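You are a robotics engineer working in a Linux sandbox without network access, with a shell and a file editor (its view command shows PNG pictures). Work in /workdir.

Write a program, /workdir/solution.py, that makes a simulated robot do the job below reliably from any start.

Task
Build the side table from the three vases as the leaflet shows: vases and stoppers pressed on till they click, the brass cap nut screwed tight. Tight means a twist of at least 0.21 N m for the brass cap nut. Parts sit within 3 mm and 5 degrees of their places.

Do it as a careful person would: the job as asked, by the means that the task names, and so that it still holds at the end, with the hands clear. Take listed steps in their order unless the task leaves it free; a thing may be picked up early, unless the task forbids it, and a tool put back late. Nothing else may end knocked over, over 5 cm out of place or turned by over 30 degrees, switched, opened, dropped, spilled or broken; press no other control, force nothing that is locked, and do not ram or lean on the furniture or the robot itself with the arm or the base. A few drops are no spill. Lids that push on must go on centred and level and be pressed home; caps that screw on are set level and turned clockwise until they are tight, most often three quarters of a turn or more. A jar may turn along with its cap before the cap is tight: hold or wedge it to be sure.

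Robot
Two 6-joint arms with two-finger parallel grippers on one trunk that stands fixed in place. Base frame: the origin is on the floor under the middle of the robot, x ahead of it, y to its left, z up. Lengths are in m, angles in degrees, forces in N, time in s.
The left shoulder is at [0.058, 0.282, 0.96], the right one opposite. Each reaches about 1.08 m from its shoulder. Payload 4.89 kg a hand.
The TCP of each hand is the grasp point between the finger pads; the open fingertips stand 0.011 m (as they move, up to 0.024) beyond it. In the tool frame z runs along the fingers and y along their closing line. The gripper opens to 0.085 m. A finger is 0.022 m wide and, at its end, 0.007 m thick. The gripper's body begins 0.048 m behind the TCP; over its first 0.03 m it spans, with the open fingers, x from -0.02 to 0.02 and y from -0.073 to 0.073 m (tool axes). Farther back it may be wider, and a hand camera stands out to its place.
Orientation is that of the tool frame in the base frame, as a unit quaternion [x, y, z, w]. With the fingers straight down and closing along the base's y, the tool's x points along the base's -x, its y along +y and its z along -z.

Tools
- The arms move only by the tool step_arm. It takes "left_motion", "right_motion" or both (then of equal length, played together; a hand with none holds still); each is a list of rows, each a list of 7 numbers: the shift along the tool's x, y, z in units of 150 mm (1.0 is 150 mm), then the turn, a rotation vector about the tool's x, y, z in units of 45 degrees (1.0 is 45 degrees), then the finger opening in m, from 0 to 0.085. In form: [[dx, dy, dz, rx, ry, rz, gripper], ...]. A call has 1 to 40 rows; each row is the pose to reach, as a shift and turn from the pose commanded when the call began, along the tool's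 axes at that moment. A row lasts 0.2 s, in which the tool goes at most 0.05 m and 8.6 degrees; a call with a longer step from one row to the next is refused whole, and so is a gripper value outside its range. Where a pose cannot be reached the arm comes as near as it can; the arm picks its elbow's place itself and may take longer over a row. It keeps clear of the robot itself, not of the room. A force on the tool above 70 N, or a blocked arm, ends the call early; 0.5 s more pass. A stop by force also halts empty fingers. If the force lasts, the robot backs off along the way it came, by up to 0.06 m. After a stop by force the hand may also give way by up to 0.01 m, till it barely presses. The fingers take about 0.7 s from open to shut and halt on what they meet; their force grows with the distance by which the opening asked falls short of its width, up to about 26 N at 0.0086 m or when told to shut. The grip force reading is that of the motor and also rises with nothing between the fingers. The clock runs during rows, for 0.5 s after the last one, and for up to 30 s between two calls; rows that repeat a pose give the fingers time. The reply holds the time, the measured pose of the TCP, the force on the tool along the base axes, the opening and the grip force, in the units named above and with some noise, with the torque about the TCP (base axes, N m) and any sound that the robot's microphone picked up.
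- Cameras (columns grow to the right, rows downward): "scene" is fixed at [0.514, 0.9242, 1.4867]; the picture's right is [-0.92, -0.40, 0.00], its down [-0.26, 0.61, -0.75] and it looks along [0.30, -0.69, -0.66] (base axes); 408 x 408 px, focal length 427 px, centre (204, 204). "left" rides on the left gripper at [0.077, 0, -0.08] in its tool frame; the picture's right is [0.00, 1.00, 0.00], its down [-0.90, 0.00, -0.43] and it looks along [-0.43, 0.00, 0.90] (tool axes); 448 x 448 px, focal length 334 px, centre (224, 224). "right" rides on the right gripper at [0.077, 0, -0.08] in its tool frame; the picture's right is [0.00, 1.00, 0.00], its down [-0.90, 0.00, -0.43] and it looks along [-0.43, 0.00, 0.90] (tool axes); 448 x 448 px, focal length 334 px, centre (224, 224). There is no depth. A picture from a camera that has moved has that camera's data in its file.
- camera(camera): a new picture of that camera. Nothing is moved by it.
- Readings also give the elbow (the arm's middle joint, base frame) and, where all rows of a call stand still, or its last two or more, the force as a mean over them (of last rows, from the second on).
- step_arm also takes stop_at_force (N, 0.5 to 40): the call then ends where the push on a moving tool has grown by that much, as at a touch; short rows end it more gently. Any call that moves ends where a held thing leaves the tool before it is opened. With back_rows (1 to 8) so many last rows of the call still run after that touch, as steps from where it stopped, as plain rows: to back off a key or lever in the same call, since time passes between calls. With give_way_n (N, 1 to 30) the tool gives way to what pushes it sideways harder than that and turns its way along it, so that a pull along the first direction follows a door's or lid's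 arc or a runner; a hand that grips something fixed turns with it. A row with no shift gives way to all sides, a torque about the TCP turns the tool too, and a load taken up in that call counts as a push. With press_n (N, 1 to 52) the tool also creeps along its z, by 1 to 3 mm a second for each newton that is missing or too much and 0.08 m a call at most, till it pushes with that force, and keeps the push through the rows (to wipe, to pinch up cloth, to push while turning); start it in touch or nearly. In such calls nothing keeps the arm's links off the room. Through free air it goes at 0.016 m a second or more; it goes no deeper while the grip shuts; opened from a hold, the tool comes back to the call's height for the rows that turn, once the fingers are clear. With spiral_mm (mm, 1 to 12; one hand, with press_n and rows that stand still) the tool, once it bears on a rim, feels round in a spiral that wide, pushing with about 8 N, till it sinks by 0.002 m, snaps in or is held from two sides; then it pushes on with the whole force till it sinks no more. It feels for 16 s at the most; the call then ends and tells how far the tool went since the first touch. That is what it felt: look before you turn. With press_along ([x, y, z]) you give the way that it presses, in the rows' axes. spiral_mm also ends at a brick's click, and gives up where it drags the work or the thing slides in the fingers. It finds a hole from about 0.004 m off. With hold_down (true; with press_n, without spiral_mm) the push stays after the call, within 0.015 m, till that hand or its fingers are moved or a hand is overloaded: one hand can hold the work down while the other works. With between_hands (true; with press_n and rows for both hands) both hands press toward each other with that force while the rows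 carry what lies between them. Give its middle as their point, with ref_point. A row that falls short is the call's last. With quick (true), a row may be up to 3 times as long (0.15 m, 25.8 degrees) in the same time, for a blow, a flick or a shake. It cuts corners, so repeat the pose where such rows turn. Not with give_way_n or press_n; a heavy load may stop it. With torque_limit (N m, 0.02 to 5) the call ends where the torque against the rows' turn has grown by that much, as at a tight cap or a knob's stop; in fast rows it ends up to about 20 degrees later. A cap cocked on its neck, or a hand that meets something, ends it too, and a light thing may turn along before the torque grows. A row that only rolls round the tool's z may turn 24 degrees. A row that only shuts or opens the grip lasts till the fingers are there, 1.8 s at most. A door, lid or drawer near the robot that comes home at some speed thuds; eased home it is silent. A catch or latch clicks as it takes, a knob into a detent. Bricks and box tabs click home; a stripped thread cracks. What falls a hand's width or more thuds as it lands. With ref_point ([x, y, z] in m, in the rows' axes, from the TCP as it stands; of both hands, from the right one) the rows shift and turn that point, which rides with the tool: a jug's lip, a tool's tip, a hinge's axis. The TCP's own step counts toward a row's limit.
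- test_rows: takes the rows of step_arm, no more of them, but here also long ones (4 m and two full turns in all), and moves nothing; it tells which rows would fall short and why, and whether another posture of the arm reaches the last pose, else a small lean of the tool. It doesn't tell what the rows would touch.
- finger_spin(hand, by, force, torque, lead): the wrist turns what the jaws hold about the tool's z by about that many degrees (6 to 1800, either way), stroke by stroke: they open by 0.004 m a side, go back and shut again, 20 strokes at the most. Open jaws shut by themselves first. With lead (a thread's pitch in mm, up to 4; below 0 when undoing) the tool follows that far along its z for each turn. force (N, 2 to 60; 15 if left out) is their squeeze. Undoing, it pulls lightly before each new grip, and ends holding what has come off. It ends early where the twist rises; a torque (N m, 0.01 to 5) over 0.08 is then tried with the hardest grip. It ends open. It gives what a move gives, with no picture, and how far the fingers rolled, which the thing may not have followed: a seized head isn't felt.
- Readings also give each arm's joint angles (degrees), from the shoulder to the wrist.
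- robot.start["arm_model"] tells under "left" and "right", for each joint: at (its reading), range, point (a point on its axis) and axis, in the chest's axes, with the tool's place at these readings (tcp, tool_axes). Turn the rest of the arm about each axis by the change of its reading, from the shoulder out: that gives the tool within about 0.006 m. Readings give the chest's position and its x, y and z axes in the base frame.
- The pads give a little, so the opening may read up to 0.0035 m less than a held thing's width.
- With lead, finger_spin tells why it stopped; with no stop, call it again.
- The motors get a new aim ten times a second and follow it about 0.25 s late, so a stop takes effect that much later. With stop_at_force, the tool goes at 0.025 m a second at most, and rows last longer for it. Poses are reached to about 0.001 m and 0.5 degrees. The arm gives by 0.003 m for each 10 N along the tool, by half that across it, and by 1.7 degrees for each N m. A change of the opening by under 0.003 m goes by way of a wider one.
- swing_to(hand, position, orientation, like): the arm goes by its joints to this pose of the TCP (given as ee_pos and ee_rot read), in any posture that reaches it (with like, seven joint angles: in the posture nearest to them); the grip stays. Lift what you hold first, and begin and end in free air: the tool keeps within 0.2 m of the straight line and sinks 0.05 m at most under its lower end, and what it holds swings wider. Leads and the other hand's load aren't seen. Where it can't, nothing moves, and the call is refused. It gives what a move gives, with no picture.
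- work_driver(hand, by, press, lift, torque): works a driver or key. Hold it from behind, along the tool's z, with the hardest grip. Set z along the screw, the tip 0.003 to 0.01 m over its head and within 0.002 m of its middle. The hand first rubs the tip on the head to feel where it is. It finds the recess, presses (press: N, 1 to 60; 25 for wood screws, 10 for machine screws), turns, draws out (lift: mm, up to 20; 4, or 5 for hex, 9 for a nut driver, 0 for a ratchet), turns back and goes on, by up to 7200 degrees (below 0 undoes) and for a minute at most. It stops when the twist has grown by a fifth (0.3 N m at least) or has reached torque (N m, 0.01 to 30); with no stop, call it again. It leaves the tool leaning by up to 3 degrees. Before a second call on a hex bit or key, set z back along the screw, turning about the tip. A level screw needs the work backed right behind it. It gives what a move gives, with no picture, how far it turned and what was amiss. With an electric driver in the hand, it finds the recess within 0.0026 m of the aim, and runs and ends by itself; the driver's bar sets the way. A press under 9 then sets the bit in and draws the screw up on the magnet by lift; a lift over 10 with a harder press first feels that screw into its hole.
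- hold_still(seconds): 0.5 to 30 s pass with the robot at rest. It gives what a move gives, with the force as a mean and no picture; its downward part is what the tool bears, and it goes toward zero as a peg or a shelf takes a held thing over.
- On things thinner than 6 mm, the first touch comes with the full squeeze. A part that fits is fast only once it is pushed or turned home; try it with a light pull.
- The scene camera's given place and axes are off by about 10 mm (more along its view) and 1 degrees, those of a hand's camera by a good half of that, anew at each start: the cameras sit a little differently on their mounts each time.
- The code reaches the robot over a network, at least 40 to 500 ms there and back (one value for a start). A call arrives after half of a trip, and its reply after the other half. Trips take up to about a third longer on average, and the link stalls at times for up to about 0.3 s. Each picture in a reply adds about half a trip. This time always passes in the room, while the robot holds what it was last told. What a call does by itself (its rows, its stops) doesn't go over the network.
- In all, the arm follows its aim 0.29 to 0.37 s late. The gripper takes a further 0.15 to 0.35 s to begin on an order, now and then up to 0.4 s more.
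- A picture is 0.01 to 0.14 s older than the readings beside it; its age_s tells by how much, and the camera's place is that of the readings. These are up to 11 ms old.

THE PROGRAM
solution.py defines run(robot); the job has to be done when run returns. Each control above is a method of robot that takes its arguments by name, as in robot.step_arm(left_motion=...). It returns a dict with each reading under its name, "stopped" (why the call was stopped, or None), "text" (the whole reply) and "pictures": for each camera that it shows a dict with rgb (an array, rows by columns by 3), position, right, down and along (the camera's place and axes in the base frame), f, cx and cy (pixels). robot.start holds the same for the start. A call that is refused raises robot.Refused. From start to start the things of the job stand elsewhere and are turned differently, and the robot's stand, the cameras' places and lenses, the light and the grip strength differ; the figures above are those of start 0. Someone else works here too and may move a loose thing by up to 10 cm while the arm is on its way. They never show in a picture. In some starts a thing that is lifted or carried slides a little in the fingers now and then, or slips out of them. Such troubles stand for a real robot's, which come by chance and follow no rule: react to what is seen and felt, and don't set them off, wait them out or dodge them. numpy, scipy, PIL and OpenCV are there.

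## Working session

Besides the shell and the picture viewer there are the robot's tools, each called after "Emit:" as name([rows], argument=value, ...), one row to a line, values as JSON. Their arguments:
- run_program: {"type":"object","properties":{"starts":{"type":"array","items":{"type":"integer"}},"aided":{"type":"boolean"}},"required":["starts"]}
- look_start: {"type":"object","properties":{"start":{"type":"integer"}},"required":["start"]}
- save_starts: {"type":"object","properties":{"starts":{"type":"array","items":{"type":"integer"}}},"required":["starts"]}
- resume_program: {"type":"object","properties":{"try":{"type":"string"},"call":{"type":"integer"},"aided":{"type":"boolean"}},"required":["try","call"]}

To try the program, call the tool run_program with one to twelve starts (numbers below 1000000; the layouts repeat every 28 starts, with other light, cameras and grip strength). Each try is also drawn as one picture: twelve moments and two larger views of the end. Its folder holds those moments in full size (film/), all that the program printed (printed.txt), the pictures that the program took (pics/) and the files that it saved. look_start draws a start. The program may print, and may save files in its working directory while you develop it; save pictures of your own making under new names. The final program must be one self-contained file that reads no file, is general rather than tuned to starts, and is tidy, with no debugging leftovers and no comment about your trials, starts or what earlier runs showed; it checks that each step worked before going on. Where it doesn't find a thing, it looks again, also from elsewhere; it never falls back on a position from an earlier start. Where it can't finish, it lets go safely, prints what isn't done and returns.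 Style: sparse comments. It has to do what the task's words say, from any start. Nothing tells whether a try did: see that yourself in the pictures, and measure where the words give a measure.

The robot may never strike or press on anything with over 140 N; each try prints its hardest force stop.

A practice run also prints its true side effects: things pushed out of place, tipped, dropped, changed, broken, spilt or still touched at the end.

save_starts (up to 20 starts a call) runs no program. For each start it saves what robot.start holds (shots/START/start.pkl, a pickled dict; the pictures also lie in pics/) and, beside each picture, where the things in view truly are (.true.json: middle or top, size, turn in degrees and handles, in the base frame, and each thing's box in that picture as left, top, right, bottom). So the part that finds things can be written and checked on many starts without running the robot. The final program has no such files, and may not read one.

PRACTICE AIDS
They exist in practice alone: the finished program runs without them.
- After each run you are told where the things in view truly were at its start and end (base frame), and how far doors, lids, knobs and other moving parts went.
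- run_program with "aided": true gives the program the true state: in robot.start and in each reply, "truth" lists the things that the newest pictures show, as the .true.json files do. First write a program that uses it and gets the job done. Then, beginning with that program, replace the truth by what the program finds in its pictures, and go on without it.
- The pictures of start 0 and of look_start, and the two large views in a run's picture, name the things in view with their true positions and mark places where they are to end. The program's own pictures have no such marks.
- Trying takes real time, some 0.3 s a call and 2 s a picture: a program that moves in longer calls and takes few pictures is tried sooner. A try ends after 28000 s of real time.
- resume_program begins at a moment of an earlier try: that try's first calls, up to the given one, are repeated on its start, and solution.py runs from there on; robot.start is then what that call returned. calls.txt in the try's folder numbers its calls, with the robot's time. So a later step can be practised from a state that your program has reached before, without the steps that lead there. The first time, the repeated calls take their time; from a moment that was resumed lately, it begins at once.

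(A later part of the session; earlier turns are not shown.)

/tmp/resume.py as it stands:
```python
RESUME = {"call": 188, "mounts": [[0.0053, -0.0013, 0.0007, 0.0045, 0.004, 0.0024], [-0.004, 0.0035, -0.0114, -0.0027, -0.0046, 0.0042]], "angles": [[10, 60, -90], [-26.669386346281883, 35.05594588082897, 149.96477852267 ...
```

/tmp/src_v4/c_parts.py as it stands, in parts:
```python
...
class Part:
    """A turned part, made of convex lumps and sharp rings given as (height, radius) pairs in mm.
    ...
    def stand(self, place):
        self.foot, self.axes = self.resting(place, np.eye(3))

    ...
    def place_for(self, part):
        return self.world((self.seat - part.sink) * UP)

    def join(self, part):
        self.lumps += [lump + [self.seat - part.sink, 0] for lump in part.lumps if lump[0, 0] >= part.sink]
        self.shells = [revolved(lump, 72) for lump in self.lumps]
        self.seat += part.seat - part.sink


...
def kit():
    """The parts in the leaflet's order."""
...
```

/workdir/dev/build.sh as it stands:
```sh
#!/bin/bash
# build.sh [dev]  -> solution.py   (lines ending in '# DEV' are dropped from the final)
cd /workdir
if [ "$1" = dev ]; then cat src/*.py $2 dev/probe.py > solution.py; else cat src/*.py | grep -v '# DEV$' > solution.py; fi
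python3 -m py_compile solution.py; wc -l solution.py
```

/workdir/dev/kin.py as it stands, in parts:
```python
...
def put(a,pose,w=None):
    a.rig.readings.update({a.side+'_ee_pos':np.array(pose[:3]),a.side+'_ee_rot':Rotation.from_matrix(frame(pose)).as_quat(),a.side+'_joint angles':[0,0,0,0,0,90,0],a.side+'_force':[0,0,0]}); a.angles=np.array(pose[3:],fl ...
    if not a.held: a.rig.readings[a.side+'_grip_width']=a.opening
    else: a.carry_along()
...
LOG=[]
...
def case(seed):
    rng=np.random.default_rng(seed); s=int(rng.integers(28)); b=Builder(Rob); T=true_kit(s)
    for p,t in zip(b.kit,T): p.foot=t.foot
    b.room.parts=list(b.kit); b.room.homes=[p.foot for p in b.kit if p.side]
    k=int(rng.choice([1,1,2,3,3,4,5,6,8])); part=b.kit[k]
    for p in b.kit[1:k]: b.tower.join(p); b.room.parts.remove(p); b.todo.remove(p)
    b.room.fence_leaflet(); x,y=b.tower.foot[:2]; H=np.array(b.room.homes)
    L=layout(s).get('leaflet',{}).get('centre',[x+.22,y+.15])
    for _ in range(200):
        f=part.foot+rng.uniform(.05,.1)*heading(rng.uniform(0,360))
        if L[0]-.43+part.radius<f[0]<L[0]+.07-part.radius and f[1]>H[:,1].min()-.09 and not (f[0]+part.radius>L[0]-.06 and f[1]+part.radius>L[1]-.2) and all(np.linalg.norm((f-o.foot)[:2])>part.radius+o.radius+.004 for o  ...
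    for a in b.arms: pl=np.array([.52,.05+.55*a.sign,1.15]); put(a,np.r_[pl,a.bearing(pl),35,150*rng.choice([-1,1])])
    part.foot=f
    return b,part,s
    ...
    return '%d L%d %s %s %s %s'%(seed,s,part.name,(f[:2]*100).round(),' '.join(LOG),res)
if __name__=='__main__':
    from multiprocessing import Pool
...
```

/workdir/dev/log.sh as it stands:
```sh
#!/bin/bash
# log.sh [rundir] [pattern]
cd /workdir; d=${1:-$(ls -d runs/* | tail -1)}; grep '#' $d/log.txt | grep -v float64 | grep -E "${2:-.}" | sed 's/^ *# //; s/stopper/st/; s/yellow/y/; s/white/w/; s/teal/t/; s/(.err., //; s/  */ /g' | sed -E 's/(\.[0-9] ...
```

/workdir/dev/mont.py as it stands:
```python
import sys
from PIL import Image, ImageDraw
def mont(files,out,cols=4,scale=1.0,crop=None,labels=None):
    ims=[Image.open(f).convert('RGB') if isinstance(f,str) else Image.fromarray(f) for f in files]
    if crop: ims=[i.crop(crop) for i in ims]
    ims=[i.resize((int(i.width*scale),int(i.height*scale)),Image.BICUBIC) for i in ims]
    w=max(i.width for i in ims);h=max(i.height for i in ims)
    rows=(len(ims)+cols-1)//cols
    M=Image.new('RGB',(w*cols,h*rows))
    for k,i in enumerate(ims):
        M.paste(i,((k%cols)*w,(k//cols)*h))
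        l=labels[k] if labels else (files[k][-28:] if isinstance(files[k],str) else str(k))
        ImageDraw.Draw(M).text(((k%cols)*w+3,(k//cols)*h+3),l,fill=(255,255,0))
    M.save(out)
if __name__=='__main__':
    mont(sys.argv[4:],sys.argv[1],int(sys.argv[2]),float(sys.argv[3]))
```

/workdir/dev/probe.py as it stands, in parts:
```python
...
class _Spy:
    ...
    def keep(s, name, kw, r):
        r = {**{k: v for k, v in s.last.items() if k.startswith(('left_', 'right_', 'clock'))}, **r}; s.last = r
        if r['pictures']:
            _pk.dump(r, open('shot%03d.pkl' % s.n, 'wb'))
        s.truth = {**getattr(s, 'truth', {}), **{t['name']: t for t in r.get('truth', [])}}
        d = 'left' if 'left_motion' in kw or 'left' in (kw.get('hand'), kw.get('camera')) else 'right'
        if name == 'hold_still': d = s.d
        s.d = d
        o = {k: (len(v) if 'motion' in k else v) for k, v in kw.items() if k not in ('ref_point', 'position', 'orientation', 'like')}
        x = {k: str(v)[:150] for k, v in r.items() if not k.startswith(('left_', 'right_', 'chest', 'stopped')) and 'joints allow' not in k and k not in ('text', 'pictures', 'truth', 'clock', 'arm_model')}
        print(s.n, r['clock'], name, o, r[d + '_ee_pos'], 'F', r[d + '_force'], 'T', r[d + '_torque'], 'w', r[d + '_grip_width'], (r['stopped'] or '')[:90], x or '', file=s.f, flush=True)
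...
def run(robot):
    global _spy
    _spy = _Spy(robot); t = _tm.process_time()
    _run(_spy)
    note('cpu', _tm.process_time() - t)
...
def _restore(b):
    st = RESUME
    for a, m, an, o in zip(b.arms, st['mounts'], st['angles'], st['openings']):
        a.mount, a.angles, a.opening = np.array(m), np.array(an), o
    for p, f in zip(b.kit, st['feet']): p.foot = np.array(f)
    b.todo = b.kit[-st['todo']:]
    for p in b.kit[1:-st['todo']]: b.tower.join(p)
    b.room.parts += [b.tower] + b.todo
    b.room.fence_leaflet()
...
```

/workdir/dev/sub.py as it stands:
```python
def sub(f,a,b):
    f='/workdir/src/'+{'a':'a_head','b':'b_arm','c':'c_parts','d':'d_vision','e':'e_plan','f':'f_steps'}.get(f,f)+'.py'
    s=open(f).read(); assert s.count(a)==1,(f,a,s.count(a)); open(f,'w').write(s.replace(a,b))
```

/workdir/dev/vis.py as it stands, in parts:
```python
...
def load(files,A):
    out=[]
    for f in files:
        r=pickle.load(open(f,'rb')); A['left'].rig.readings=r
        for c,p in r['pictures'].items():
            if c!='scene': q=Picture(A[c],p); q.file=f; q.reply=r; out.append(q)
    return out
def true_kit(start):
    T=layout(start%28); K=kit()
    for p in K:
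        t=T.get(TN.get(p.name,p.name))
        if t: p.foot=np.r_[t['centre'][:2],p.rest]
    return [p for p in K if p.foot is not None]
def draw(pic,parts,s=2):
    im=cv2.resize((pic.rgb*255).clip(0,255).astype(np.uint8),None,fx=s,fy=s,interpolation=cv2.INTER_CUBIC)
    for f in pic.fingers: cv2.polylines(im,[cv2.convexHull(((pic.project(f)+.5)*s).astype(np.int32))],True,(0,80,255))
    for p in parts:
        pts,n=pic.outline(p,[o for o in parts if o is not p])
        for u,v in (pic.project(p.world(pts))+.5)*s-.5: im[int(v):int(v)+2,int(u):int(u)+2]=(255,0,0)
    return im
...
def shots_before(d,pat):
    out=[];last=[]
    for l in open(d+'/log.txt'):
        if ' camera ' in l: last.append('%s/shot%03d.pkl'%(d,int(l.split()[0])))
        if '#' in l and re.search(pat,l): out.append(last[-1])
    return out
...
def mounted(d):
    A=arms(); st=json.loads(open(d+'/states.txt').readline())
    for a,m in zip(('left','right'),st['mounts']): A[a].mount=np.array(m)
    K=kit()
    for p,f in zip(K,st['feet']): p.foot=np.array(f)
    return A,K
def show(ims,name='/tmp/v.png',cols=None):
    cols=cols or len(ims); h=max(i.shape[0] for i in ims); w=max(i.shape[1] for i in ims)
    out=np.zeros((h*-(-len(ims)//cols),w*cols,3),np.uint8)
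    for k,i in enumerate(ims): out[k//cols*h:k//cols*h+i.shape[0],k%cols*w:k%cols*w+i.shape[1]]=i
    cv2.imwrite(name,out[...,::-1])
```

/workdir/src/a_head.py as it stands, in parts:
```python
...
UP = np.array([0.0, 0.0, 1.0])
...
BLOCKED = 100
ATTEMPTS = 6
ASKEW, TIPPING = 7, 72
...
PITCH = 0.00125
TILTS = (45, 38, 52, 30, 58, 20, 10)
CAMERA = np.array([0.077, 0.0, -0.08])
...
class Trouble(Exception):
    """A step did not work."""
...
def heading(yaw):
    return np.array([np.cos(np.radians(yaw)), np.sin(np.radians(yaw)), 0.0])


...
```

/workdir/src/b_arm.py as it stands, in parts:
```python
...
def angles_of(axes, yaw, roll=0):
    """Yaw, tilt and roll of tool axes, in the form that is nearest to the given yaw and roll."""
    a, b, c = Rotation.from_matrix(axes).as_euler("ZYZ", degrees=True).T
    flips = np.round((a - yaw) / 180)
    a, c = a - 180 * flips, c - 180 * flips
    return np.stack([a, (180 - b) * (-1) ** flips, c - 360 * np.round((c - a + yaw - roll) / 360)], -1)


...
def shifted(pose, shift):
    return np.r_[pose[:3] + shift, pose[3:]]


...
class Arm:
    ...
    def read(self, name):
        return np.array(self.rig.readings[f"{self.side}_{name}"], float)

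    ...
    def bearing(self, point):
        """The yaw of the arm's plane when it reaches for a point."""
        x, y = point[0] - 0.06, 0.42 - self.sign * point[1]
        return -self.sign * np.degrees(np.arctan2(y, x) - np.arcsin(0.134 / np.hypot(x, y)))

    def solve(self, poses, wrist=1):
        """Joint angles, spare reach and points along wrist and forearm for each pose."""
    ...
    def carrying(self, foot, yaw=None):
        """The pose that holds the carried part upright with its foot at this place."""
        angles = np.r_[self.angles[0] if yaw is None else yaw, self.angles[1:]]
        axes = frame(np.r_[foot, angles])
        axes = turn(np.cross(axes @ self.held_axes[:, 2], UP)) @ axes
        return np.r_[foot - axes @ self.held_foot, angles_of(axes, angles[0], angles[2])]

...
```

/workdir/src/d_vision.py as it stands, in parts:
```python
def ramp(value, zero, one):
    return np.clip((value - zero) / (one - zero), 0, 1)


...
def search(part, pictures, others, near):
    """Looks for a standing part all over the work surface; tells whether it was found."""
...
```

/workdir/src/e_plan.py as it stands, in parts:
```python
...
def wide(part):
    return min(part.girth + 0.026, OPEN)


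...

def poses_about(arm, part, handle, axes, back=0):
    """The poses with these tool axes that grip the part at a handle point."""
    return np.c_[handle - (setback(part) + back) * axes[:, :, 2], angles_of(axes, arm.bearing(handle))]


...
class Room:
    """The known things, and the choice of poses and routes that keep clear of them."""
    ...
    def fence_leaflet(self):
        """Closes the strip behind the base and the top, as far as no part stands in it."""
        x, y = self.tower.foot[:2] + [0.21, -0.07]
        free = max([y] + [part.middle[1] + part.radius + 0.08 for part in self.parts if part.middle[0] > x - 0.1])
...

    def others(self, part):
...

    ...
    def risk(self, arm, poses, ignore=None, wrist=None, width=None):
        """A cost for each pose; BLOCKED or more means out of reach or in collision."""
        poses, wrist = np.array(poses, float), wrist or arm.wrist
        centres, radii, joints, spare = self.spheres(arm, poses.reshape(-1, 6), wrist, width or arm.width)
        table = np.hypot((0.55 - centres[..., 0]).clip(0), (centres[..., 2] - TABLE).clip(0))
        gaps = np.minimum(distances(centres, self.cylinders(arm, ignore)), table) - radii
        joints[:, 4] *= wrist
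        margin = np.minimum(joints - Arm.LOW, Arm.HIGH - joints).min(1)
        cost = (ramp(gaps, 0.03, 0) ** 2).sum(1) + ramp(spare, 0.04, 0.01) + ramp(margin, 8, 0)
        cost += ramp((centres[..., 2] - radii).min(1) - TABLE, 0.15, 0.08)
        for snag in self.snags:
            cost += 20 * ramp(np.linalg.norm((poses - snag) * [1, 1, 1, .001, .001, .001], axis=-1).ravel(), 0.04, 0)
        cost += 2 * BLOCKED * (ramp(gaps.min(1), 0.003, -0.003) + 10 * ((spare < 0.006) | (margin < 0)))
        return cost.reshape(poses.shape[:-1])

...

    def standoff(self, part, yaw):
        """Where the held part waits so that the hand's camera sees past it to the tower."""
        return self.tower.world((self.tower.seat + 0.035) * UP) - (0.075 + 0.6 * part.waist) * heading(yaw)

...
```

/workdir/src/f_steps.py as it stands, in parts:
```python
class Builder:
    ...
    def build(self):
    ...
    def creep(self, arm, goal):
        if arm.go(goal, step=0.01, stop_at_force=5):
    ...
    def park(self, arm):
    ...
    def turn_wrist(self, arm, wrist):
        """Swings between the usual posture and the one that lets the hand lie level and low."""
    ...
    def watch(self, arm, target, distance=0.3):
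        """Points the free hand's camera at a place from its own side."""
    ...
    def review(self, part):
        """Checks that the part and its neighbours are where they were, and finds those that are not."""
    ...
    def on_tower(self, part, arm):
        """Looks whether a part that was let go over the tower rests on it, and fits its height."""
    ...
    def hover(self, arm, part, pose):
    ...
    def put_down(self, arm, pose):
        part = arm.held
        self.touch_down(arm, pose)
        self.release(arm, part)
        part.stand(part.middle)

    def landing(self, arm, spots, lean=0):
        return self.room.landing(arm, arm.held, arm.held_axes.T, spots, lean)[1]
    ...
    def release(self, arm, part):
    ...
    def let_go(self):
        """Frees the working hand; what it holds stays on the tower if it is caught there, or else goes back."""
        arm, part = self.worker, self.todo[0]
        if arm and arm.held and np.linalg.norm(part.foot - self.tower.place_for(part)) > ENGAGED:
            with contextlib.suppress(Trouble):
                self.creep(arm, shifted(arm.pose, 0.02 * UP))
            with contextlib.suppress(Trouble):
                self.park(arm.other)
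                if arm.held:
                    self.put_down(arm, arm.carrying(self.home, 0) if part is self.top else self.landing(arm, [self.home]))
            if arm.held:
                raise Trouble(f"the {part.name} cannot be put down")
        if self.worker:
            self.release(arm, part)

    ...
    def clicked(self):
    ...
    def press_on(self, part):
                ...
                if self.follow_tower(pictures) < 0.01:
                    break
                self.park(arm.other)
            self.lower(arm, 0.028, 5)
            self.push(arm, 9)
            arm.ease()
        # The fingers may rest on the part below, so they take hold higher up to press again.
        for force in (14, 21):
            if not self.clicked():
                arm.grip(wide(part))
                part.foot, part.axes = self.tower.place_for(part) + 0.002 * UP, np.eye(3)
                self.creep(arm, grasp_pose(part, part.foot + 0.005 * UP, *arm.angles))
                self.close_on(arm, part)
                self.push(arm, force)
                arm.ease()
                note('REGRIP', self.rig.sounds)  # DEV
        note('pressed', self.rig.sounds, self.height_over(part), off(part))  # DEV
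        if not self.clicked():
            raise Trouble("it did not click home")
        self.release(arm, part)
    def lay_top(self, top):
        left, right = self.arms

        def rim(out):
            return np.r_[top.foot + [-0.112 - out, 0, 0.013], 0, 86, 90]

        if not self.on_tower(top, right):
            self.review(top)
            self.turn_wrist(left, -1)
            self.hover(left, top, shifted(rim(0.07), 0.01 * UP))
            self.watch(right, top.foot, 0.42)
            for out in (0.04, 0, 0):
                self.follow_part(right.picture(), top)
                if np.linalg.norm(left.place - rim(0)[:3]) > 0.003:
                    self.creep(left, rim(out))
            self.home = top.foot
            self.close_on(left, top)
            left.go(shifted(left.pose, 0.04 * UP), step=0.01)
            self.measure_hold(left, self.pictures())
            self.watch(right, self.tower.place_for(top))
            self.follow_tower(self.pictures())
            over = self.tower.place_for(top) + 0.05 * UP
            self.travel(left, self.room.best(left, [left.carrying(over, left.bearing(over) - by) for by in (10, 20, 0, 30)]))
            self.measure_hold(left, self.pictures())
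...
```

```bash
cd /workdir && cat > /tmp/e.py <<'E'
exec(open('dev/sub.py').read())
sub('a','TILTS = (45, 38, 52, 30, 58, 20, 10)','TILTS = (45, 38, 52, 30, 58, 66, 20, 10)')
sub('e','''        cost = (ramp(gaps, 0.03, 0) ** 2).sum(1) + ramp(spare, 0.04, 0.01) + ramp(margin, 8, 0)
''','''        cost = (ramp(gaps, 0.03, 0) ** 2).sum(1) + ramp(spare, 0.04, 0.01) + 2 * ramp(margin, 8, 0)
''')
sub('e','10 * ((spare < 0.006) | (margin < 0))','10 * (margin < 0)')
E
python3 /tmp/e.py; python3 dev/kin.py 273,279,126
sed -i 's/^    b.room.fence_leaflet()/    b.room.homes = [p.foot for p in b.kit if p.side]; b.room.fence_leaflet()/' dev/probe.py
grep -n -B3 -A3 'not where' runs/036_start255/log.txt | cut -c1-170; head -c 700 runs/036_start255/states.txt; ls dev
```

```text
273 L3 white vase [108.  -3.] looks3 4013r(66, 180)R XX no hand can get at the white vase @press_on>fetch>plan
279 L16 white vase [99. 15.] looks3 2l(45, 180) ok
126 L8 white vase [102.  14.] looks2 3l(45, 180) ok
51-45 127.5 step_arm {'right_motion': 6, 'stop_at_force': 5} [0.9816, -0.0183, 0.9189] F [0.2, 0.4, 0.0] T [-0.02, 0.01, 0.0] w 0.0825  
52-46 127.5 camera {'camera': 'right'} [0.9816, -0.0183, 0.9189] F [0.2, 0.4, 0.0] T [-0.02, 0.01, 0.0] w 0.0825  {'taken': ''}
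53-   # spot white vase 0.02 ('err', [-86.4, 12.0, 0.0], 0, -104.0)
54:   # TROUBLE it is not where it was
55-47 129.1 step_arm {'right_motion': 2} [0.9816, -0.0183, 0.919] F [0.6, -0.6, 0.0] T [-0.02, 0.01, 0.02] w 0.0825  
56-48 130.7 step_arm {'right_motion': 4} [0.9828, -0.0182, 0.9644] F [0.4, 0.3, -0.7] T [-0.01, 0.01, -0.02] w 0.0825  
57-49 132.8 step_arm {'right_motion': 5} [0.8747, -0.0952, 1.023] F [0.2, 0.6, 0.0] T [-0.01, 0.02, -0.03] w 0.0853  
{"call": 36, "mounts": [[-0.0020456231894063264, 0.0006015204759043558, 8.797436178467886e-05, 0.004379730563881183, -0.008824428453349731, -0.005771914029428045], [0.0008762890070853034, 0.004926415507401831, -0.007105225958150497, 0.0035329546505723742, -0.009183178641241626, 0.006206298605465002]], "angles": [[12.91758378803673, 15.0, 0.0], [-26.54403102665608, 35.0, 0.0]], "openings": [0.085, 0.085], "feet": [[0.8587831822927913, 0.17780961239836968, 0.74], [0.9872368294870422, -0.0148551002143109, 0.74], [0.7936048326380366, -0.13523262602654212, 0.74], [0.9390085271304716, -0.18788486976626123, 0.74], [0.7981111415362073, -0.22676058221550646, 0.74], [0.6771676396718634, -0.03478134772base.py
big.py
build.sh
calcheck.py
drops.py
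finds.py
fit2.py
holds.py
keep
kin.py
last.sh
layouts.py
lie.py
log.sh
mont.py
moves.py
nutset.py
plantest.py
probe.py
rect.py
resume.sh
right.py
right2.py
seg.sh
selfcol.py
shapefit.py
short.py
short.sh
slides.py
slips.py
sub.py
survey.py
topple.py
topple2.py
track.py
tw.py
vis.py
```

```bash
cd /workdir && cat dev/resume.sh; cat > dev/at.py <<'E'
# python3 dev/at.py rundir todo rollL rollR [extra] -> dev build that resumes with that state
import sys,json,subprocess
d,todo,rl,rr=sys.argv[1:5]
st=[s for s in map(json.loads,open('/workdir/runs/%s/states.txt'%d)) if s['todo']==int(todo)][0]
open('/tmp/r.py','w').write('SHORT=1\nRESUME=%r\nROLLS=%s,%s\n'%(st,rl,rr)+(open(sys.argv[5]).read() if len(sys.argv)>5 else ''))
subprocess.run(['/workdir/dev/build.sh','dev','/tmp/r.py'])
E
python3 - <<'E'
s=open('/workdir/dev/probe.py').read()
s=s.replace("    for p, f in zip(b.kit, st['feet'])","    for a, r in zip(b.arms, globals().get('ROLLS', ())): a.angles = angles_of(a.axes, a.bearing(a.place), r)\n    for p, f in zip(b.kit, st['feet'])")
open('/workdir/dev/probe.py','w').write(s)
E
cat > /tmp/one.py <<'E'
_join = Part.join
def _j(self, part):
    if 'go' in globals(): raise Trouble('enough')
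    _join(self, part)
Part.join = _j
_rev = Builder.review
def _r(self, part):
    globals()['go'] = 1; _rev(self, part)
Builder.review = _r
E
cp /tmp/one.py dev/one.py; python3 dev/at.py 036_start255 8 0 180 dev/one.py
```

```text
#!/bin/bash
# resume.sh rundir todo  -> dev build that resumes with so many parts left; prints the call number
cd /workdir; l=$(grep "\"todo\": $2," $1/states.txt | tail -1); echo "RESUME = $l" > /tmp/resume.py; dev/build.sh dev "/tmp/resume.py $3"; echo $l | cut -c1-15
1539 solution.py
```

Emit:
resume_program(try="036_start255", call=48, aided=true)

```text
start 255: the program ran to its end; ended at 228 s after 40 calls; force stops 0; side effects: none; picture: runs/037_start255/film.png
truly, at the start (base frame, m): round table base middle [0.859, 0.177, 0.763], turned -88.0 degrees; oak table top middle [0.8, 0.45, 0.796], turned -90.0 degrees; white vase middle [0.986, -0.015, 0.806], turned -107.0 degrees; white stopper middle [0.793, -0.135, 0.762], turned -116.0 degrees; teal vase middle [0.938, -0.188, 0.799], turned -117.0 degrees; teal stopper middle [0.798, -0.227, 0.762], turned 167.0 degrees; yellow vase middle [0.677, -0.035, 0.792], turned -17.0 degrees; yellow stopper middle [0.698, -0.155, 0.764], turned -178.0 degrees; brass cap nut middle [0.704, 0.17, 0.748], turned -111.0 degrees
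truly, at the end (base frame, m): round table base middle [0.859, 0.178, 0.763], turned -88.0 degrees; oak table top middle [0.8, 0.45, 0.796], turned -90.0 degrees; white vase middle [0.859, 0.178, 0.834], turned -79.0 degrees; white stopper middle [0.793, -0.135, 0.762], turned -116.0 degrees; teal vase middle [0.938, -0.188, 0.799], turned -117.0 degrees; teal stopper middle [0.798, -0.227, 0.762], turned 167.0 degrees; yellow vase middle [0.677, -0.035, 0.792], turned -17.0 degrees; yellow stopper middle [0.698, -0.155, 0.764], turned -178.0 degrees; brass cap nut middle [0.704, 0.17, 0.748], turned -111.0 degrees
Stopped: enough. Not fitted: white vase, white stopper, teal vase, teal stopper, yellow vase, yellow stopper, oak top, cap nut.
```

```bash
cd /workdir && dev/log.sh runs/037_start255 'plan|spot|hold|lower|press|TROUBLE' 150; tail -12 runs/037_start255/log.txt | cut -c1-130 | head -8;  grep -h -B7 REGRIP runs/036*/log.txt | sed "s/step_arm//; s/'left_motion'//" | cut -c1-130 | head -30; (timeout 570 python3 dev/kin.py 300 1200 > /tmp/kin.txt; wc -l /tmp/kin.txt; grep -c R /tmp/kin.txt; grep -E "XX|looks[0-1]" /tmp/kin.txt)
```

```text
plan w vase 14.1 right (66, 180) None
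spot w vase 0.73 [0.1, -0.3, 0.2], 0, -104.0)
spot w vase 0.81 [-0.4, -0.5, 0.5], 0, -104.0)
spot w vase 0.82 [-0.6, -1.0, 0.5], 0, -104.0)
spot w vase 0.8 [-0.1, -0.8, 0.6], 0, -104.0)
hold w vase 0.79 moved [ 0.3161 -0.4803 -0.3066] tilt [0.2591 0.6204] [0.2, -0.6, -0.2], 0, -79.0)
hold w vase 0.87 moved [ 1.4821 2.5301 -0.0924] tilt [-0.6319 -0.9273] [0.9, -0.1, -0.2], 0, -79.0)
hold w vase 0.87 moved [-0.3769 0.3973 0.3933] tilt [ 0.045 -0.5468] [1.0, 0.4, -0.0], 0, -79.0)
lowered w vase 0.0003 [-0.2, -0.6, 0.1], 0, -79.0)
pressed snap 0.0003 [0.1, 0.0, 0.2], 0, -79.0)
32 208.8 step_arm {'right_motion': 14, 'stop_at_force': 5} [0.854, 0.1701, 0.9001] F [0.4, -1.7, -4.0] T [0.05, 0.02, 0.06] w 0.05
   # lowered white vase 0.0003078046716923355 ('err', [-0.2, -0.6, 0.1], 0, -79.0)
33 210.4 step_arm {'right_motion': 4} [0.8542, 0.1706, 0.9001] F [-1.8, -2.8, -0.8] T [0.07, 0.09, 0.12] w 0.055  
34 212.0 step_arm {'right_motion': 4} [0.8542, 0.1706, 0.9001] F [0.2, -0.2, 6.0] T [0.08, 0.07, 0.03] w 0.055  
35 213.7 step_arm {'right_motion': 4} [0.8542, 0.1706, 0.9] F [0.8, 1.5, 11.7] T [0.26, 0.08, 0.03] w 0.055  
36 215.3 step_arm {'right_motion': 4} [0.8542, 0.1706, 0.9001] F [-1.6, 2.4, 0.5] T [0.09, 0.03, 0.21] w 0.055  
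   # pressed snap 0.00033212803514859335 ('err', [0.1, 0.0, 0.2], 0, -79.0)
37 217.7 step_arm {'right_motion': 2} [0.8542, 0.1706, 0.9001] F [0.8, -0.4, 0.5] T [-0.02, -0.03, 0.01] w 0.082  
195 501.6  {: 2} [0.7482, 0.1998, 0.9198] F [-0.1, -0.1, -0.3] T [0.02, 0.0, 0.04] w 0.0841  
196 502.8  {: 2, 'stop_at_force': 5} [0.7466, 0.2002, 0.9207] F [0.0, 0.1, 0.6] T [0.01, 0.0, -0.01] w 0.0841  
197 505.6  {: 2} [0.7465, 0.2, 0.9208] F [-0.6, 0.0, -0.5] T [-0.01, -0.01, -0.01] w 0.0575  
198 507.2  {: 4} [0.7466, 0.2002, 0.9197] F [-0.8, 0.4, 4.4] T [0.05, 0.0, 0.01] w 0.0575  {'heard': 'snap'}
199 508.8  {: 4} [0.7466, 0.2002, 0.9197] F [-0.3, 0.0, 10.3] T [0.0, 0.08, -0.02] w 0.0575  
200 510.3  {: 4} [0.7465, 0.2003, 0.9196] F [-0.2, 0.4, 16.3] T [0.0, 0.05, 0.01] w 0.0575  
201 511.9  {: 4} [0.7465, 0.2002, 0.9197] F [3.5, 0.0, 0.3] T [0.0, -0.24, 0.01] w 0.0575  
   # REGRIP snap
--
270 633.5  {: 2} [0.7785, 0.2818, 1.1613] F [0.5, -0.6, 0.0] T [-0.01, 0.02, 0.0] w 0.0726  
271 634.8  {: 2, 'stop_at_force': 5} [0.7785, 0.2807, 1.1654] F [-0.2, 0.1, -0.3] T [-0.01, -0.03, 0.0] w 0.0726  
272 637.2  {: 2} [0.7785, 0.2808, 1.1656] F [-0.4, -0.2, 0.8] T [-0.02, 0.01, 0.02] w 0.0446  
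273 638.9  {: 4} [0.7778, 0.2802, 1.1645] F [-0.1, 0.0, 3.2] T [-0.02, -0.03, -0.01] w 0.0446  {'heard': 'snap'}
274 640.6  {: 4} [0.7773, 0.2802, 1.1644] F [0.1, -0.4, 10.0] T [0.04, 0.01, 0.0] w 0.0446  
275 642.3  {: 4} [0.7771, 0.2796, 1.1644] F [0.3, 1.4, 14.8] T [0.09, 0.01, -0.01] w 0.0446  
276 644.0  {: 4} [0.778, 0.2794, 1.1645] F [-0.4, 1.4, -0.2] T [0.14, -0.07, 0.0] w 0.0446  
   # REGRIP snap
--
149 397.6  {'right_motion': 2, 'stop_at_force': 5} [0.8096, 0.0701, 0.9204] F [0.6, 0.5, -0.1] T [0.02, -0.03, 0.02] w 0.0841  
150 400.0  {'right_motion': 2} [0.8095, 0.0701, 0.9206] F [1.0, -0.5, 0.2] T [0.0, 0.02, 0.0] w 0.0573  
151 401.6  {'right_motion': 4} [0.8096, 0.0696, 0.9196] F [-3.7, -0.3, 3.5] T [-0.01, -0.01, 0.0] w 0.0573  {'heard': 'snap'}
152 403.2  {'right_motion': 4} [0.8096, 0.0696, 0.9196] F [-3.2, -1.0, 7.3] T [-0.04, 0.04, -0.01] w 0.0573  
153 404.8  {'right_motion': 4} [0.8095, 0.0696, 0.9195] F [-0.1, -1.4, 12.4] T [-0.03, 0.1, -0.01] w 0.0573  
154 406.4  {'right_motion': 4} [0.8095, 0.0696, 0.9195] F [-1.1, 0.9, 16.6] T [0.05, 0.05, 0.02] w 0.0573  
155 407.9  {'right_motion': 4} [0.8095, 0.0696, 0.9195] F [2.1, 1.4, 1.0] T [0.14, -0.18, 0.02] w 0.0573  
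   # REGRIP snap
--
233 549.8  {'right_motion': 2, 'stop_at_force': 5} [0.8102, 0.0704, 1.0518] F [0.3, -0.3, -0.6] T [0.04, 0.02, 0.01] w 0.0792  
234 552.0  {'right_motion': 2} [0.8102, 0.0704, 1.052] F [0.4, -1.6, -0.1] T [0.04, -0.02, -0.03] w 0.0509  
235 553.6  {'right_motion': 4} [0.8105, 0.07, 1.0506] F [0.7, -1.1, 3.4] T [-0.01, -0.03, 0.02] w 0.0509  {'heard': 'snap'}
900 /tmp/kin.txt
1
798 L13 white stopper [101.  -1.] looks3 210r(45, 180) XX no hand can get at the white stopper @press_on>fetch>plan
892 L18 white vase [109.   3.] looks2 6010r(45, 180) XX no hand can get at the white vase @press_on>fetch>plan
```

```bash
cd /workdir && cat > /tmp/e.py <<'E'
exec(open('dev/sub.py').read())
sub('a','ATTEMPTS = 6','ATTEMPTS = 8')
sub('f','''        if not self.clicked():
            raise Trouble("it did not click home")
        self.release(arm, part)
''','''        self.release(arm, part)
        if not self.clicked():
            raise Trouble("it did not click home")
''')
E
python3 /tmp/e.py; cat > dev/kin2.py <<'E'
# kinematic dry run of the whole build on shifted / reshuffled layouts
_n=__name__; __name__='x'; exec(open('/workdir/dev/kin.py').read()); __name__=_n
Arm.wrist=property(lambda a: getattr(a,'w',1))
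def swing(a,pose,w): a.w=w; put(a,pose)
Arm.swing=swing
_f=Arm.follow
def follow2(a,path,settle=1,**o):
    j,sp,_=a.solve(np.array(path),a.wrist)
    if sp.min()<0.001: raise Trouble('REACH')
    return _f(a,path,settle,**o)
Arm.follow=follow2
Builder.on_tower=lambda b,p,a: np.linalg.norm((p.foot-b.tower.foot)[:2])<.03 and (b.park(a.other),b.watch(a,b.tower.place_for(p)),True)[-1]
def whole(seed):
    rng=np.random.default_rng(seed); s=seed%28; b=Builder(Rob); T=true_kit(s); d=np.r_[rng.uniform(-.04,.05),rng.uniform(-.06,.06),0]
    for p,t in zip(b.kit,T): p.foot=t.foot+d
    b.room.parts=list(b.kit); H=np.array([p.foot for p in b.kit if p.side])
    for p in b.kit*2:
        for _ in range(50*bool(p.side)):
            f=rng.uniform(H.min(0),H.max(0))
            if all(np.linalg.norm((f-o.foot)[:2])>p.radius+o.radius+.028 for o in b.room.others(p)) and not (f[0]>b.tower.foot[0]+.1 and f[1]>b.tower.foot[1]-.13): p.foot=f; break
    b.room.homes=[p.foot for p in b.kit if p.side]; b.room.fence_leaflet(); LOG.clear()
    for a in b.arms: pl=np.array([.52,.05+.55*a.sign,1.15]); put(a,np.r_[pl,a.bearing(pl),35,0])
    res=''
    for part in list(b.todo):
        f=part.foot
        try: {b.top:b.lay_top,b.nut:b.screw_nut}.get(part,b.press_on)(part)
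        except Done: pass
        except Trouble as t:
            import traceback; res='XX %s %s %s @%s'%(part.name,(f[:2]*100).round(),t,'>'.join(fr.name for fr in traceback.extract_tb(t.__traceback__)[1:])); break
        b.tower.join(part); b.room.parts.remove(part); b.todo.remove(part)
    return '%d base %s top %s %s %s'%(seed,(b.tower.foot[:2]*100).round(),((T[7].foot+d)[:2]*100).round(),'relay' if 'R' in ''.join(LOG) else '',res)
if __name__=='__main__':
    from multiprocessing import Pool
    seeds=range(int(sys.argv[1]),int(sys.argv[2])) if len(sys.argv)>2 else map(int,sys.argv[1].split(','))
    for r in Pool(2).imap(whole,seeds): print(r,flush=True)
E
timeout 570 python3 dev/kin2.py 0 168 > /tmp/kin2.txt; wc -l /tmp/kin2.txt; grep -c relay /tmp/kin2.txt; grep XX /tmp/kin2.txt
```

```text
154 /tmp/kin2.txt
7
11 base [74. 13.] top [72. 40.]  XX oak top [72. 40.] the left arm has no clear route @lay_top>hover>travel>route
12 base [73. 17.] top [73. 45.]  XX oak top [73. 45.] the left arm has no clear route @lay_top>hover>travel>route
20 base [72. 18.] top [74. 45.]  XX oak top [74. 45.] the left arm has no clear route @lay_top>hover>travel>route
25 base [73. 14.] top [72. 44.]  XX oak top [72. 44.] the left arm has no clear route @lay_top>hover>travel>route
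29 base [78.  7.] top [71. 35.]  XX oak top [71. 35.] the left arm has no clear route @lay_top>hover>travel>route
32 base [79. 14.] top [72. 41.]  XX oak top [72. 41.] the left arm has no clear route @lay_top>hover>travel>route
34 base [77. 13.] top [71. 39.]  XX oak top [71. 39.] the left arm has no clear route @lay_top>hover>travel>route
53 base [71. 22.] top [71. 53.]  XX oak top [71. 53.] the left arm has no clear route @lay_top>hover>travel>route
54 base [75. 13.] top [73. 40.]  XX oak top [73. 40.] the left arm has no clear route @lay_top>hover>travel>route
65 base [70.  8.] top [71. 35.]  XX oak top [71. 35.] the left arm has no clear route @lay_top>hover>travel>route
71 base [78. 13.] top [73. 40.]  XX oak top [73. 40.] the left arm has no clear route @lay_top>hover>travel>route
75 base [80. 20.] top [73. 46.]  XX oak top [73. 46.] the left arm has no clear route @lay_top>hover>travel>route
85 base [78.  7.] top [71. 35.]  XX oak top [71. 35.] the left arm has no clear route @lay_top>hover>travel>route
88 base [79. 15.] top [73. 42.]  XX oak top [73. 42.] the left arm has no clear route @lay_top>hover>travel>route
94 base [74. 16.] top [73. 43.]  XX oak top [73. 43.] the left arm has no clear route @lay_top>hover>travel>route
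111 base [73. 17.] top [72. 46.]  XX oak top [72. 46.] the left arm has no clear route @lay_top>hover>travel>route
116 base [79. 18.] top [73. 45.]  XX oak top [73. 45.] the left arm has no clear route @lay_top>hover>travel>route
127 base [76. 10.] top [72. 37.]  XX oak top [72. 37.] the left arm has no clear route @lay_top>hover>travel>route
132 base [71. 22.] top [72. 49.]  XX oak top [72. 49.] the left arm has no clear route @lay_top>hover>travel>route
136 base [75. 18.] top [72. 45.]  XX oak top [72. 45.] the left arm has no clear route @lay_top>hover>travel>route
142 base [76. 17.] top [71. 45.]  XX oak top [71. 45.] the left arm has no clear route @lay_top>hover>travel>route
149 base [70.  5.] top [72. 32.]  XX oak top [72. 32.] the left arm has no clear route @lay_top>hover>travel>route
150 base [72. 17.] top [71. 45.]  XX oak top [71. 45.] the left arm has no clear route @lay_top>hover>travel>route
152 base [73.  9.] top [73. 37.]  XX oak top [73. 37.] the left arm has no clear route @lay_top>hover>travel>route
```

```bash
cd /workdir && cat > /tmp/a.py <<'E'
__name__='x'; exec(open('/workdir/dev/kin2.py').read())
b=Builder(Rob); T=true_kit(0); b.tower.foot=T[0].foot
for p in b.kit[1:7]: b.tower.join(p)
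b.room.parts=[b.tower,b.top]; L=b.left
for a in b.arms: pl=np.array([.52,.05+.55*a.sign,1.15]); put(a,np.r_[pl,a.bearing(pl),35,0])
for x in (.65,.7,.75,.85,.92):
  for y in (.3,.45,.6):
    b.top.stand(np.array([x,y])); b.tower.stand(np.array([x+.02,y-.27])); b.room.fence_leaflet()
    print(x,y,[ (int(b.room.risk(L,[np.r_[b.top.foot-(.112+o)*heading(yaw)+.013*UP,yaw,86,90] for o in (0,.04,.07)],b.top,-1,.038).max())) for yaw in range(-60,61,10)], L.solve(np.array([np.r_[b.top.foot-(.182)*heading(0)+.013*UP,0,86,90]]),-1)[0].round())
E
python3 /tmp/a.py; cat > /tmp/b.py <<'E'
exec(open('/workdir/dev/vis.py').read())
d='/workdir/runs/035_start240'
A,K=mounted(d)
f=shots_before(d,'hold oak top')[0]; g=shots_before(d,'spot oak top')[0]
fs=sorted(glob.glob(d+'/film/*'))
show([draw(q,[],1) for q in load([g,f],A)]+[cv2.resize(cv2.imread(fs[9])[...,::-1],(448,448))])
E
python3 /tmp/b.py
```

```text
0.65 0.3 [2205, 2004, 2003, 2003, 2003, 2003, 2003, 2, 2, 2003, 2003, 2101, 2208] [[ -5.  37. 157.  99. -85.  90.]]
0.65 0.45 [2004, 2003, 2003, 2003, 2003, 2003, 2003, 2003, 2003, 1, 2003, 2003, 2004] [[-63.  43. 163. 107. -28.  82.]]
0.65 0.6 [2, 2003, 2003, 2003, 2003, 2003, 2003, 2003, 2003, 2003, 1, 2, 2004] [[-80.  36. 145.  68. -10.  68.]]
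0.7 0.3 [2207, 2204, 2003, 2003, 2003, 2003, 2003, 1, 1, 2003, 2003, 2003, 2208] [[ -4.  34. 149.  90. -86.  90.]]
0.7 0.45 [2206, 2067, 2004, 2003, 2003, 2003, 2003, 2003, 2, 1, 2003, 2003, 2004] [[-46.  35. 154.  94. -44.  86.]]
0.7 0.6 [205, 2004, 2003, 2003, 2003, 2003, 2003, 2003, 2003, 2, 1, 3, 2004] [[-68.  35. 142.  76. -22.  80.]]
0.75 0.3 [2208, 2206, 2003, 2003, 1, 2, 1, 1, 1, 2003, 2003, 2003, 2208] [[ -3.  34. 142.  82. -87.  90.]]
0.75 0.45 [2207, 2206, 2033, 2003, 2003, 1, 2, 2, 1, 1, 2003, 2003, 2004] [[-36.  34. 145.  85. -54.  87.]]
0.75 0.6 [2207, 2206, 2205, 2003, 2003, 2003, 1, 1, 1, 1, 1, 3, 2004] [[-59.  35. 136.  74. -32.  83.]]
0.85 0.3 [2208, 2003, 2003, 2, 1, 1, 1, 1, 1, 2003, 2003, 2003, 2206] [[ -2.  38. 126.  70. -88.  90.]]
0.85 0.45 [2209, 2208, 2003, 2003, 3, 1, 1, 1, 1, 1, 2003, 2003, 2004] [[-26.  37. 129.  72. -64.  88.]]
0.85 0.6 [2210, 2209, 2207, 2003, 2003, 2, 1, 1, 1, 1, 1, 3, 2004] [[-45.  39. 122.  65. -45.  86.]]
0.92 0.3 [2208, 2003, 2003, 1, 1, 1, 1, 1, 1, 3, 2003, 2003, 2131] [[ -2.  41. 115.  62. -88.  90.]]
0.92 0.45 [2211, 2208, 2003, 2003, 1, 1, 1, 1, 1, 1, 3, 2003, 2004] [[-22.  41. 117.  64. -68.  88.]]
0.92 0.6 [2211, 2211, 2208, 2003, 2003, 1, 1, 1, 1, 1, 1, 3, 2004] [[-39.  43. 111.  59. -51.  87.]]
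```

View /tmp/v.png

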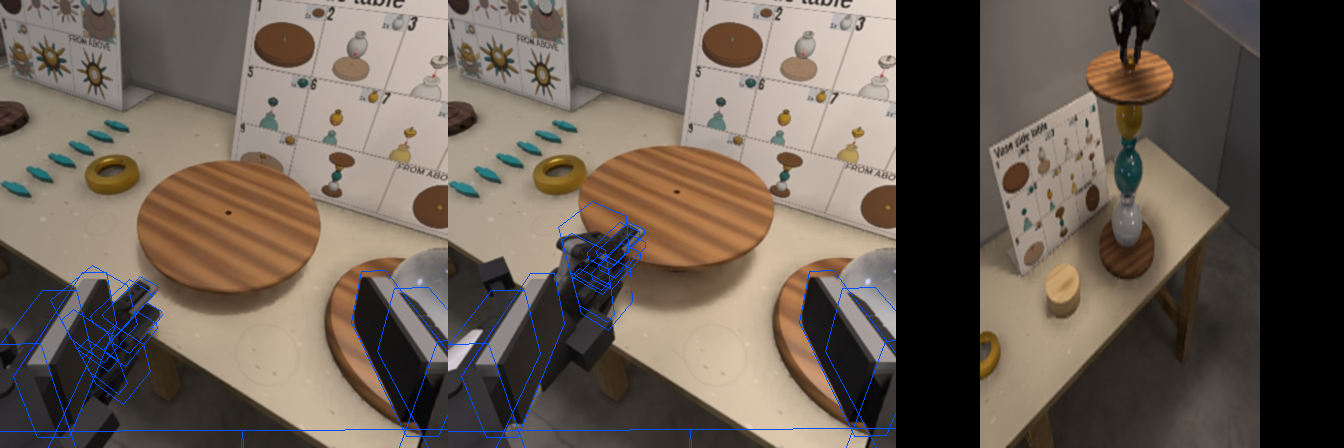

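```bash
cd /workdir && cat > /tmp/e.py <<'E'
exec(open('dev/sub.py').read())
sub('e','''def poses_about(''','''def rim_pose(foot, yaw, out):
    """The pose that grips the rim of the oak top, drawn back by out."""
    return np.r_[foot - (0.112 + out) * heading(yaw) + 0.013 * UP, yaw, 86, 90]


def poses_about(''')
sub('e','''    def standoff(self''','''    def rim_yaw(self, top, foot, arm):
        yaws = np.arange(0, 51, 5)
        poses = [[shifted(rim_pose(foot, yaw, out), 0.01 * UP) for out in (0, 0.075)] for yaw in yaws]
        return yaws[(self.risk(arm, poses, top, -1, wide(top)).max(1) + yaws / 8).argmin()]

    def standoff(self''')
sub('f','''        left, right = self.arms

        def rim(out):
            return np.r_[top.foot + [-0.112 - out, 0, 0.013], 0, 86, 90]

        if not self.on_tower(top, right):
            self.review(top)
            self.turn_wrist(left, -1)
            self.hover(left, top, shifted(rim(0.07), 0.01 * UP))
''','''        left, right = self.arms
        if not self.on_tower(top, right):
            self.review(top)
            self.turn_wrist(left, -1)
            yaw = self.room.rim_yaw(top, top.foot, left)
            self.hover(left, top, shifted(rim_pose(top.foot, yaw, 0.07), 0.01 * UP))
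''')
sub('f','''                if np.linalg.norm(left.place - rim(0)[:3]) > 0.003:
                    self.creep(left, rim(out))
''','''                if np.linalg.norm(left.place - rim_pose(top.foot, yaw, 0)[:3]) > 0.003:
                    self.creep(left, rim_pose(top.foot, yaw, out))
''')
sub('f','''                if arm.held:
                    self.put_down(arm, arm.carrying(self.home, 0) if part is self.top else self.landing(arm, [self.home]))
''','''                if arm.held is self.top:
                    self.put_down(arm, arm.carrying(self.home, self.room.rim_yaw(part, self.home, arm)))
                elif arm.held:
                    self.put_down(arm, self.landing(arm, [self.home]))
''')
E
python3 /tmp/e.py; timeout 570 python3 dev/kin2.py $(grep XX /tmp/kin2.txt | cut -d' ' -f1 | paste -sd,) | cut -c1-150
```

```text
11 base [74. 13.] top [72. 40.]  
12 base [73. 17.] top [73. 45.] relay 
20 base [72. 18.] top [74. 45.] relay 
25 base [73. 14.] top [72. 44.]  
29 base [78.  7.] top [71. 35.]  
32 base [79. 14.] top [72. 41.]  
34 base [77. 13.] top [71. 39.]  
53 base [71. 22.] top [71. 53.]  
54 base [75. 13.] top [73. 40.]  
65 base [70.  8.] top [71. 35.] relay 
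71 base [78. 13.] top [73. 40.]  
75 base [80. 20.] top [73. 46.]  
85 base [78.  7.] top [71. 35.]  
88 base [79. 15.] top [73. 42.]  
94 base [74. 16.] top [73. 43.]  
111 base [73. 17.] top [72. 46.]  
116 base [79. 18.] top [73. 45.]  
127 base [76. 10.] top [72. 37.]  
132 base [71. 22.] top [72. 49.] relay 
136 base [75. 18.] top [72. 45.]  
142 base [76. 17.] top [71. 45.]  
149 base [70.  5.] top [72. 32.]  
150 base [72. 17.] top [71. 45.]  
152 base [73.  9.] top [73. 37.]  
```

```bash
cd /workdir && cat > /tmp/t.py <<'E'
SHORT=1
Room.rim_yaw = lambda *a: 25
_ft = Builder.lower
def _f(self, *a):
    if 'once' not in globals():
        globals()['once'] = 1; raise Trouble('test')
    return _ft(self, *a)
Builder.lower = _f
E
dev/resume.sh runs/035_start241 2 /tmp/t.py
```

```text
1545 solution.py
{"call": 210, "
```

Emit:
resume_program(try="035_start241", call=210, aided=true)

```text
start 241: the program ran to its end; ended at 644 s after 105 calls; force stops 0; side effects: none; picture: runs/038_start241/film.png
truly, at the start (base frame, m): round table base middle [0.777, 0.187, 0.763], turned -83.0 degrees; oak table top middle [0.75, 0.45, 0.796], turned -90.0 degrees; white vase middle [0.927, -0.024, 0.806], turned -68.0 degrees; white stopper middle [0.741, -0.113, 0.762], turned -78.0 degrees; teal vase middle [0.853, -0.178, 0.799], turned 174.0 degrees; teal stopper middle [0.746, -0.212, 0.762], turned -82.0 degrees; yellow vase middle [0.785, -0.007, 0.792], turned -84.0 degrees; yellow stopper middle [0.648, -0.082, 0.764], turned 44.0 degrees; brass cap nut middle [0.648, -0.203, 0.748], turned 38.0 degrees; leaflet middle [0.999, 0.409, 0.887], turned -86.0 degrees
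truly, at the end (base frame, m): round table base middle [0.776, 0.187, 0.763], turned -82.0 degrees; oak table top middle [0.777, 0.186, 1.163], turned -132.0 degrees; white vase middle [0.776, 0.187, 0.834], turned -55.0 degrees; white stopper middle [0.776, 0.187, 0.908], turned -85.0 degrees; teal vase middle [0.776, 0.187, 0.971], turned -164.0 degrees; yellow stopper middle [0.776, 0.187, 1.155], turned 67.0 degrees; brass cap nut middle [0.776, 0.187, 1.185], turned -164.0 degrees
oak top: test
The side table is built.
```

```bash
cd /workdir && dev/log.sh "" 'spot|hold|lower|TROUBLE|on tower|review' 150 | head -30; grep -c thud runs/038*/log.txt
```

```text
review oak top 1.0 [-0.3, -0.4, -0.1], 0, -90.0)
spot oak top 0.85 [-0.1, -0.2, -0.1], 0, -90.0)
spot oak top 0.84 [-0.2, -0.0, -0.0], 0, -90.0)
spot oak top 0.84 [-0.2, -0.0, -0.0], 0, -90.0)
hold oak top 0.79 moved [0.1434 0.519 0.0861] tilt [4.6435 2.2698] [0.3, 0.6, -0.5], 5, -89.0)
hold oak top 0.97 moved [-0.3422 0.2412 -0.1662] tilt [ 0.0669 -0.604 ] [0.2, 0.3, -0.5], 0, -133.0)
TROUBLE test
review oak top 1.0 [0.1, -1.2, -0.1], 0, -90.0)
spot oak top 0.83 [-0.3, -0.8, -0.1], 0, -90.0)
spot oak top 0.85 [-0.4, -0.7, -0.1], 0, -90.0)
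spot oak top 0.83 [-0.5, -0.8, -0.1], 0, -90.0)
hold oak top 0.81 moved [ 0.8801 0.7376 -1.0608] tilt [5.056 2.2959] [0.2, 1.1, -1.6], 6, -89.0)
hold oak top 0.94 moved [-0.3616 0.3457 0.2593] tilt [-0.0829 -0.9436] [-0.5, 0.8, -0.6], 1, -132.0)
hold oak top 0.93 moved [-0.1437 0.0624 -0.0067] tilt [-0.0112 0.3223] [-0.1, 0.3, -1.1], 1, -132.0)
lowered oak top 4.2112e-05 [-0.5, 1.1, -1.1], 1, -132.0)
on tower oak top 0.92 0.0004 [-0.5, -0.2, 0.2], 0, -132.0)
review cap nut 0.99 [-0.3, 0.1, 0.0], 0, 38.0)
spot cap nut 0.74 [0.8, -0.9, 0.1], 0, 38.0)
spot cap nut 0.75 [0.9, -0.5, 0.0], 0, 38.0)
spot cap nut 0.68 [1.0, -0.7, 0.0], 0, 38.0)
hold cap nut 0.73 moved [ 0.1316 0.2045 -0.4847] tilt [ 0.5048 -0.3424] [0.5, -0.1, -0.1], 0, 48.0)
hold cap nut 0.66 moved [-0.3753 0.3371 0.4253] tilt [ 0.2581 -0.1409] [0.4, -0.3, -0.3], 0, 48.0)
lowered cap nut 0.0081 [-0.2, -0.2, 0.2], 0, 48.0)
on tower cap nut 0.83 0.0071 [0.7, -0.3, -0.9], 0, -164.0)
0
```

```bash
cd /workdir && cp -r src /tmp/src_v5; python3 - <<'E'
import glob,re
for d in sorted(glob.glob('/workdir/runs/0[23]*')):
    try: L=open(d+'/log.txt').read().split('\n')
    except: continue
    for i,l in enumerate(L):
        if 'TROUBLE it slipped' in l and 'test' not in l:
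            c=[x for x in L[:i] if re.match(r'\d',x)][-1]
            f=[x for x in L[i+1:] if re.search('# (found|TROUBLE|on tower|plan)',x)][:1]
            print(d[-12:],re.search(r'\} (\[.*?\])',c).group(1),re.sub(r'\s+',' ',f[0])[:80] if f else '')
E
```

```text
/024_start10 [0.8515, -0.2207, 1.0159]  # TROUBLE the teal vase is nowhere to be seen standing
/026_start21 [0.6342, -0.2395, 0.7987]  # TROUBLE the white stopper is nowhere to be seen standing
/027_start18 [0.6986, -0.2405, 0.7928]  # found cap nut 180 ('err', [-1.6, -0.7, 0.0], 0, 26.0)
/032_start10 [0.8766, -0.2475, 0.8914]  # found teal vase 0 ('err', [-0.0, 0.1, -0.2], 0, -6.0)
/032_start10 [0.7735, -0.2638, 0.7987]  # found teal stopper 0 ('err', [0.4, 0.0, 0.5], 0, -81.0)
/032_start10 [0.6441, -0.2199, 0.8001]  # found cap nut 0 ('err', [-0.0, -0.2, 0.0], 0, 23.0)
/032_start21 [0.9154, -0.2311, 0.8907]  # found teal vase 0 ('err', [0.5, -0.2, -0.2], 0, -79.0)
/032_start21 [0.6745, 0.1111, 1.016]  # found yellow vase 0 ('err', [0.8, -0.2, -0.4], 0, -94.0)
032_start211 [0.824, -0.2437, 0.8893]  # found teal vase 0 ('err', [-0.7, 0.4, -0.2], 0, -52.0)
032_start213 [0.781, -0.0044, 0.8758]  # found yellow vase 0 ('err', [0.6, -0.1, -0.4], 0, -81.0)
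032_start216 [0.7487, -0.0723, 1.0323]  # found teal vase 103 ('err', [24.4, -0.3, -4.7], 80, -87.0)
032_start218 [0.7156, -0.068, 0.9188]  # found white stopper 45 ('err', [-0.3, -0.3, 0.9], 47, -108.0)
033_start223 [0.7926, 0.0551, 0.9388]  # found white vase 106 ('err', [-0.9, -0.9, 1.0], 106, -95.0)
033_start225 [0.789, -0.1258, 1.0053]  # found yellow stopper 0 ('err', [0.4, -0.5, 0.5], 0, 40.0)
033_start229 [0.8462, -0.0584, 1.0267]  # found teal vase 105 ('err', [0.3, 0.3, -1.1], 106, -149.0)
033_start229 [0.9579, -0.1271, 0.8897]  # found teal vase 0 ('err', [-0.1, -0.1, -0.2], 0, -90.0)
033_start229 [0.7414, 0.0364, 0.8759]  # found yellow vase 0 ('err', [0.4, 0.4, -0.4], 0, -98.0)
034_start224 [0.6546, 0.1387, 0.9551]  # found cap nut 179 ('err', [-0.2, -0.2, -0.0], 180, -19.0)
034_start224 [0.6532, 0.0409, 0.8029]  # found cap nut 0 ('err', [-0.5, -0.8, 0.0], 0, 130.0)
034_start237 [1.0018, -0.0934, 0.798]  # found white stopper 0 ('err', [-1.0, 0.3, 0.5], 0, 25.0)
035_start242 [1.014, -0.0316, 0.9014]  # found white vase 0 ('err', [0.7, -0.5, 0.0], 0, -75.0)
035_start242 [0.6913, -0.2185, 0.7956]  # found cap nut 0 ('err', [0.8, -0.7, 0.0], 0, 29.0)
035_start245 [0.6344, -0.2382, 0.7994]  # found white stopper 0 ('err', [0.3, -0.2, 0.5], 0, 66.0)
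```

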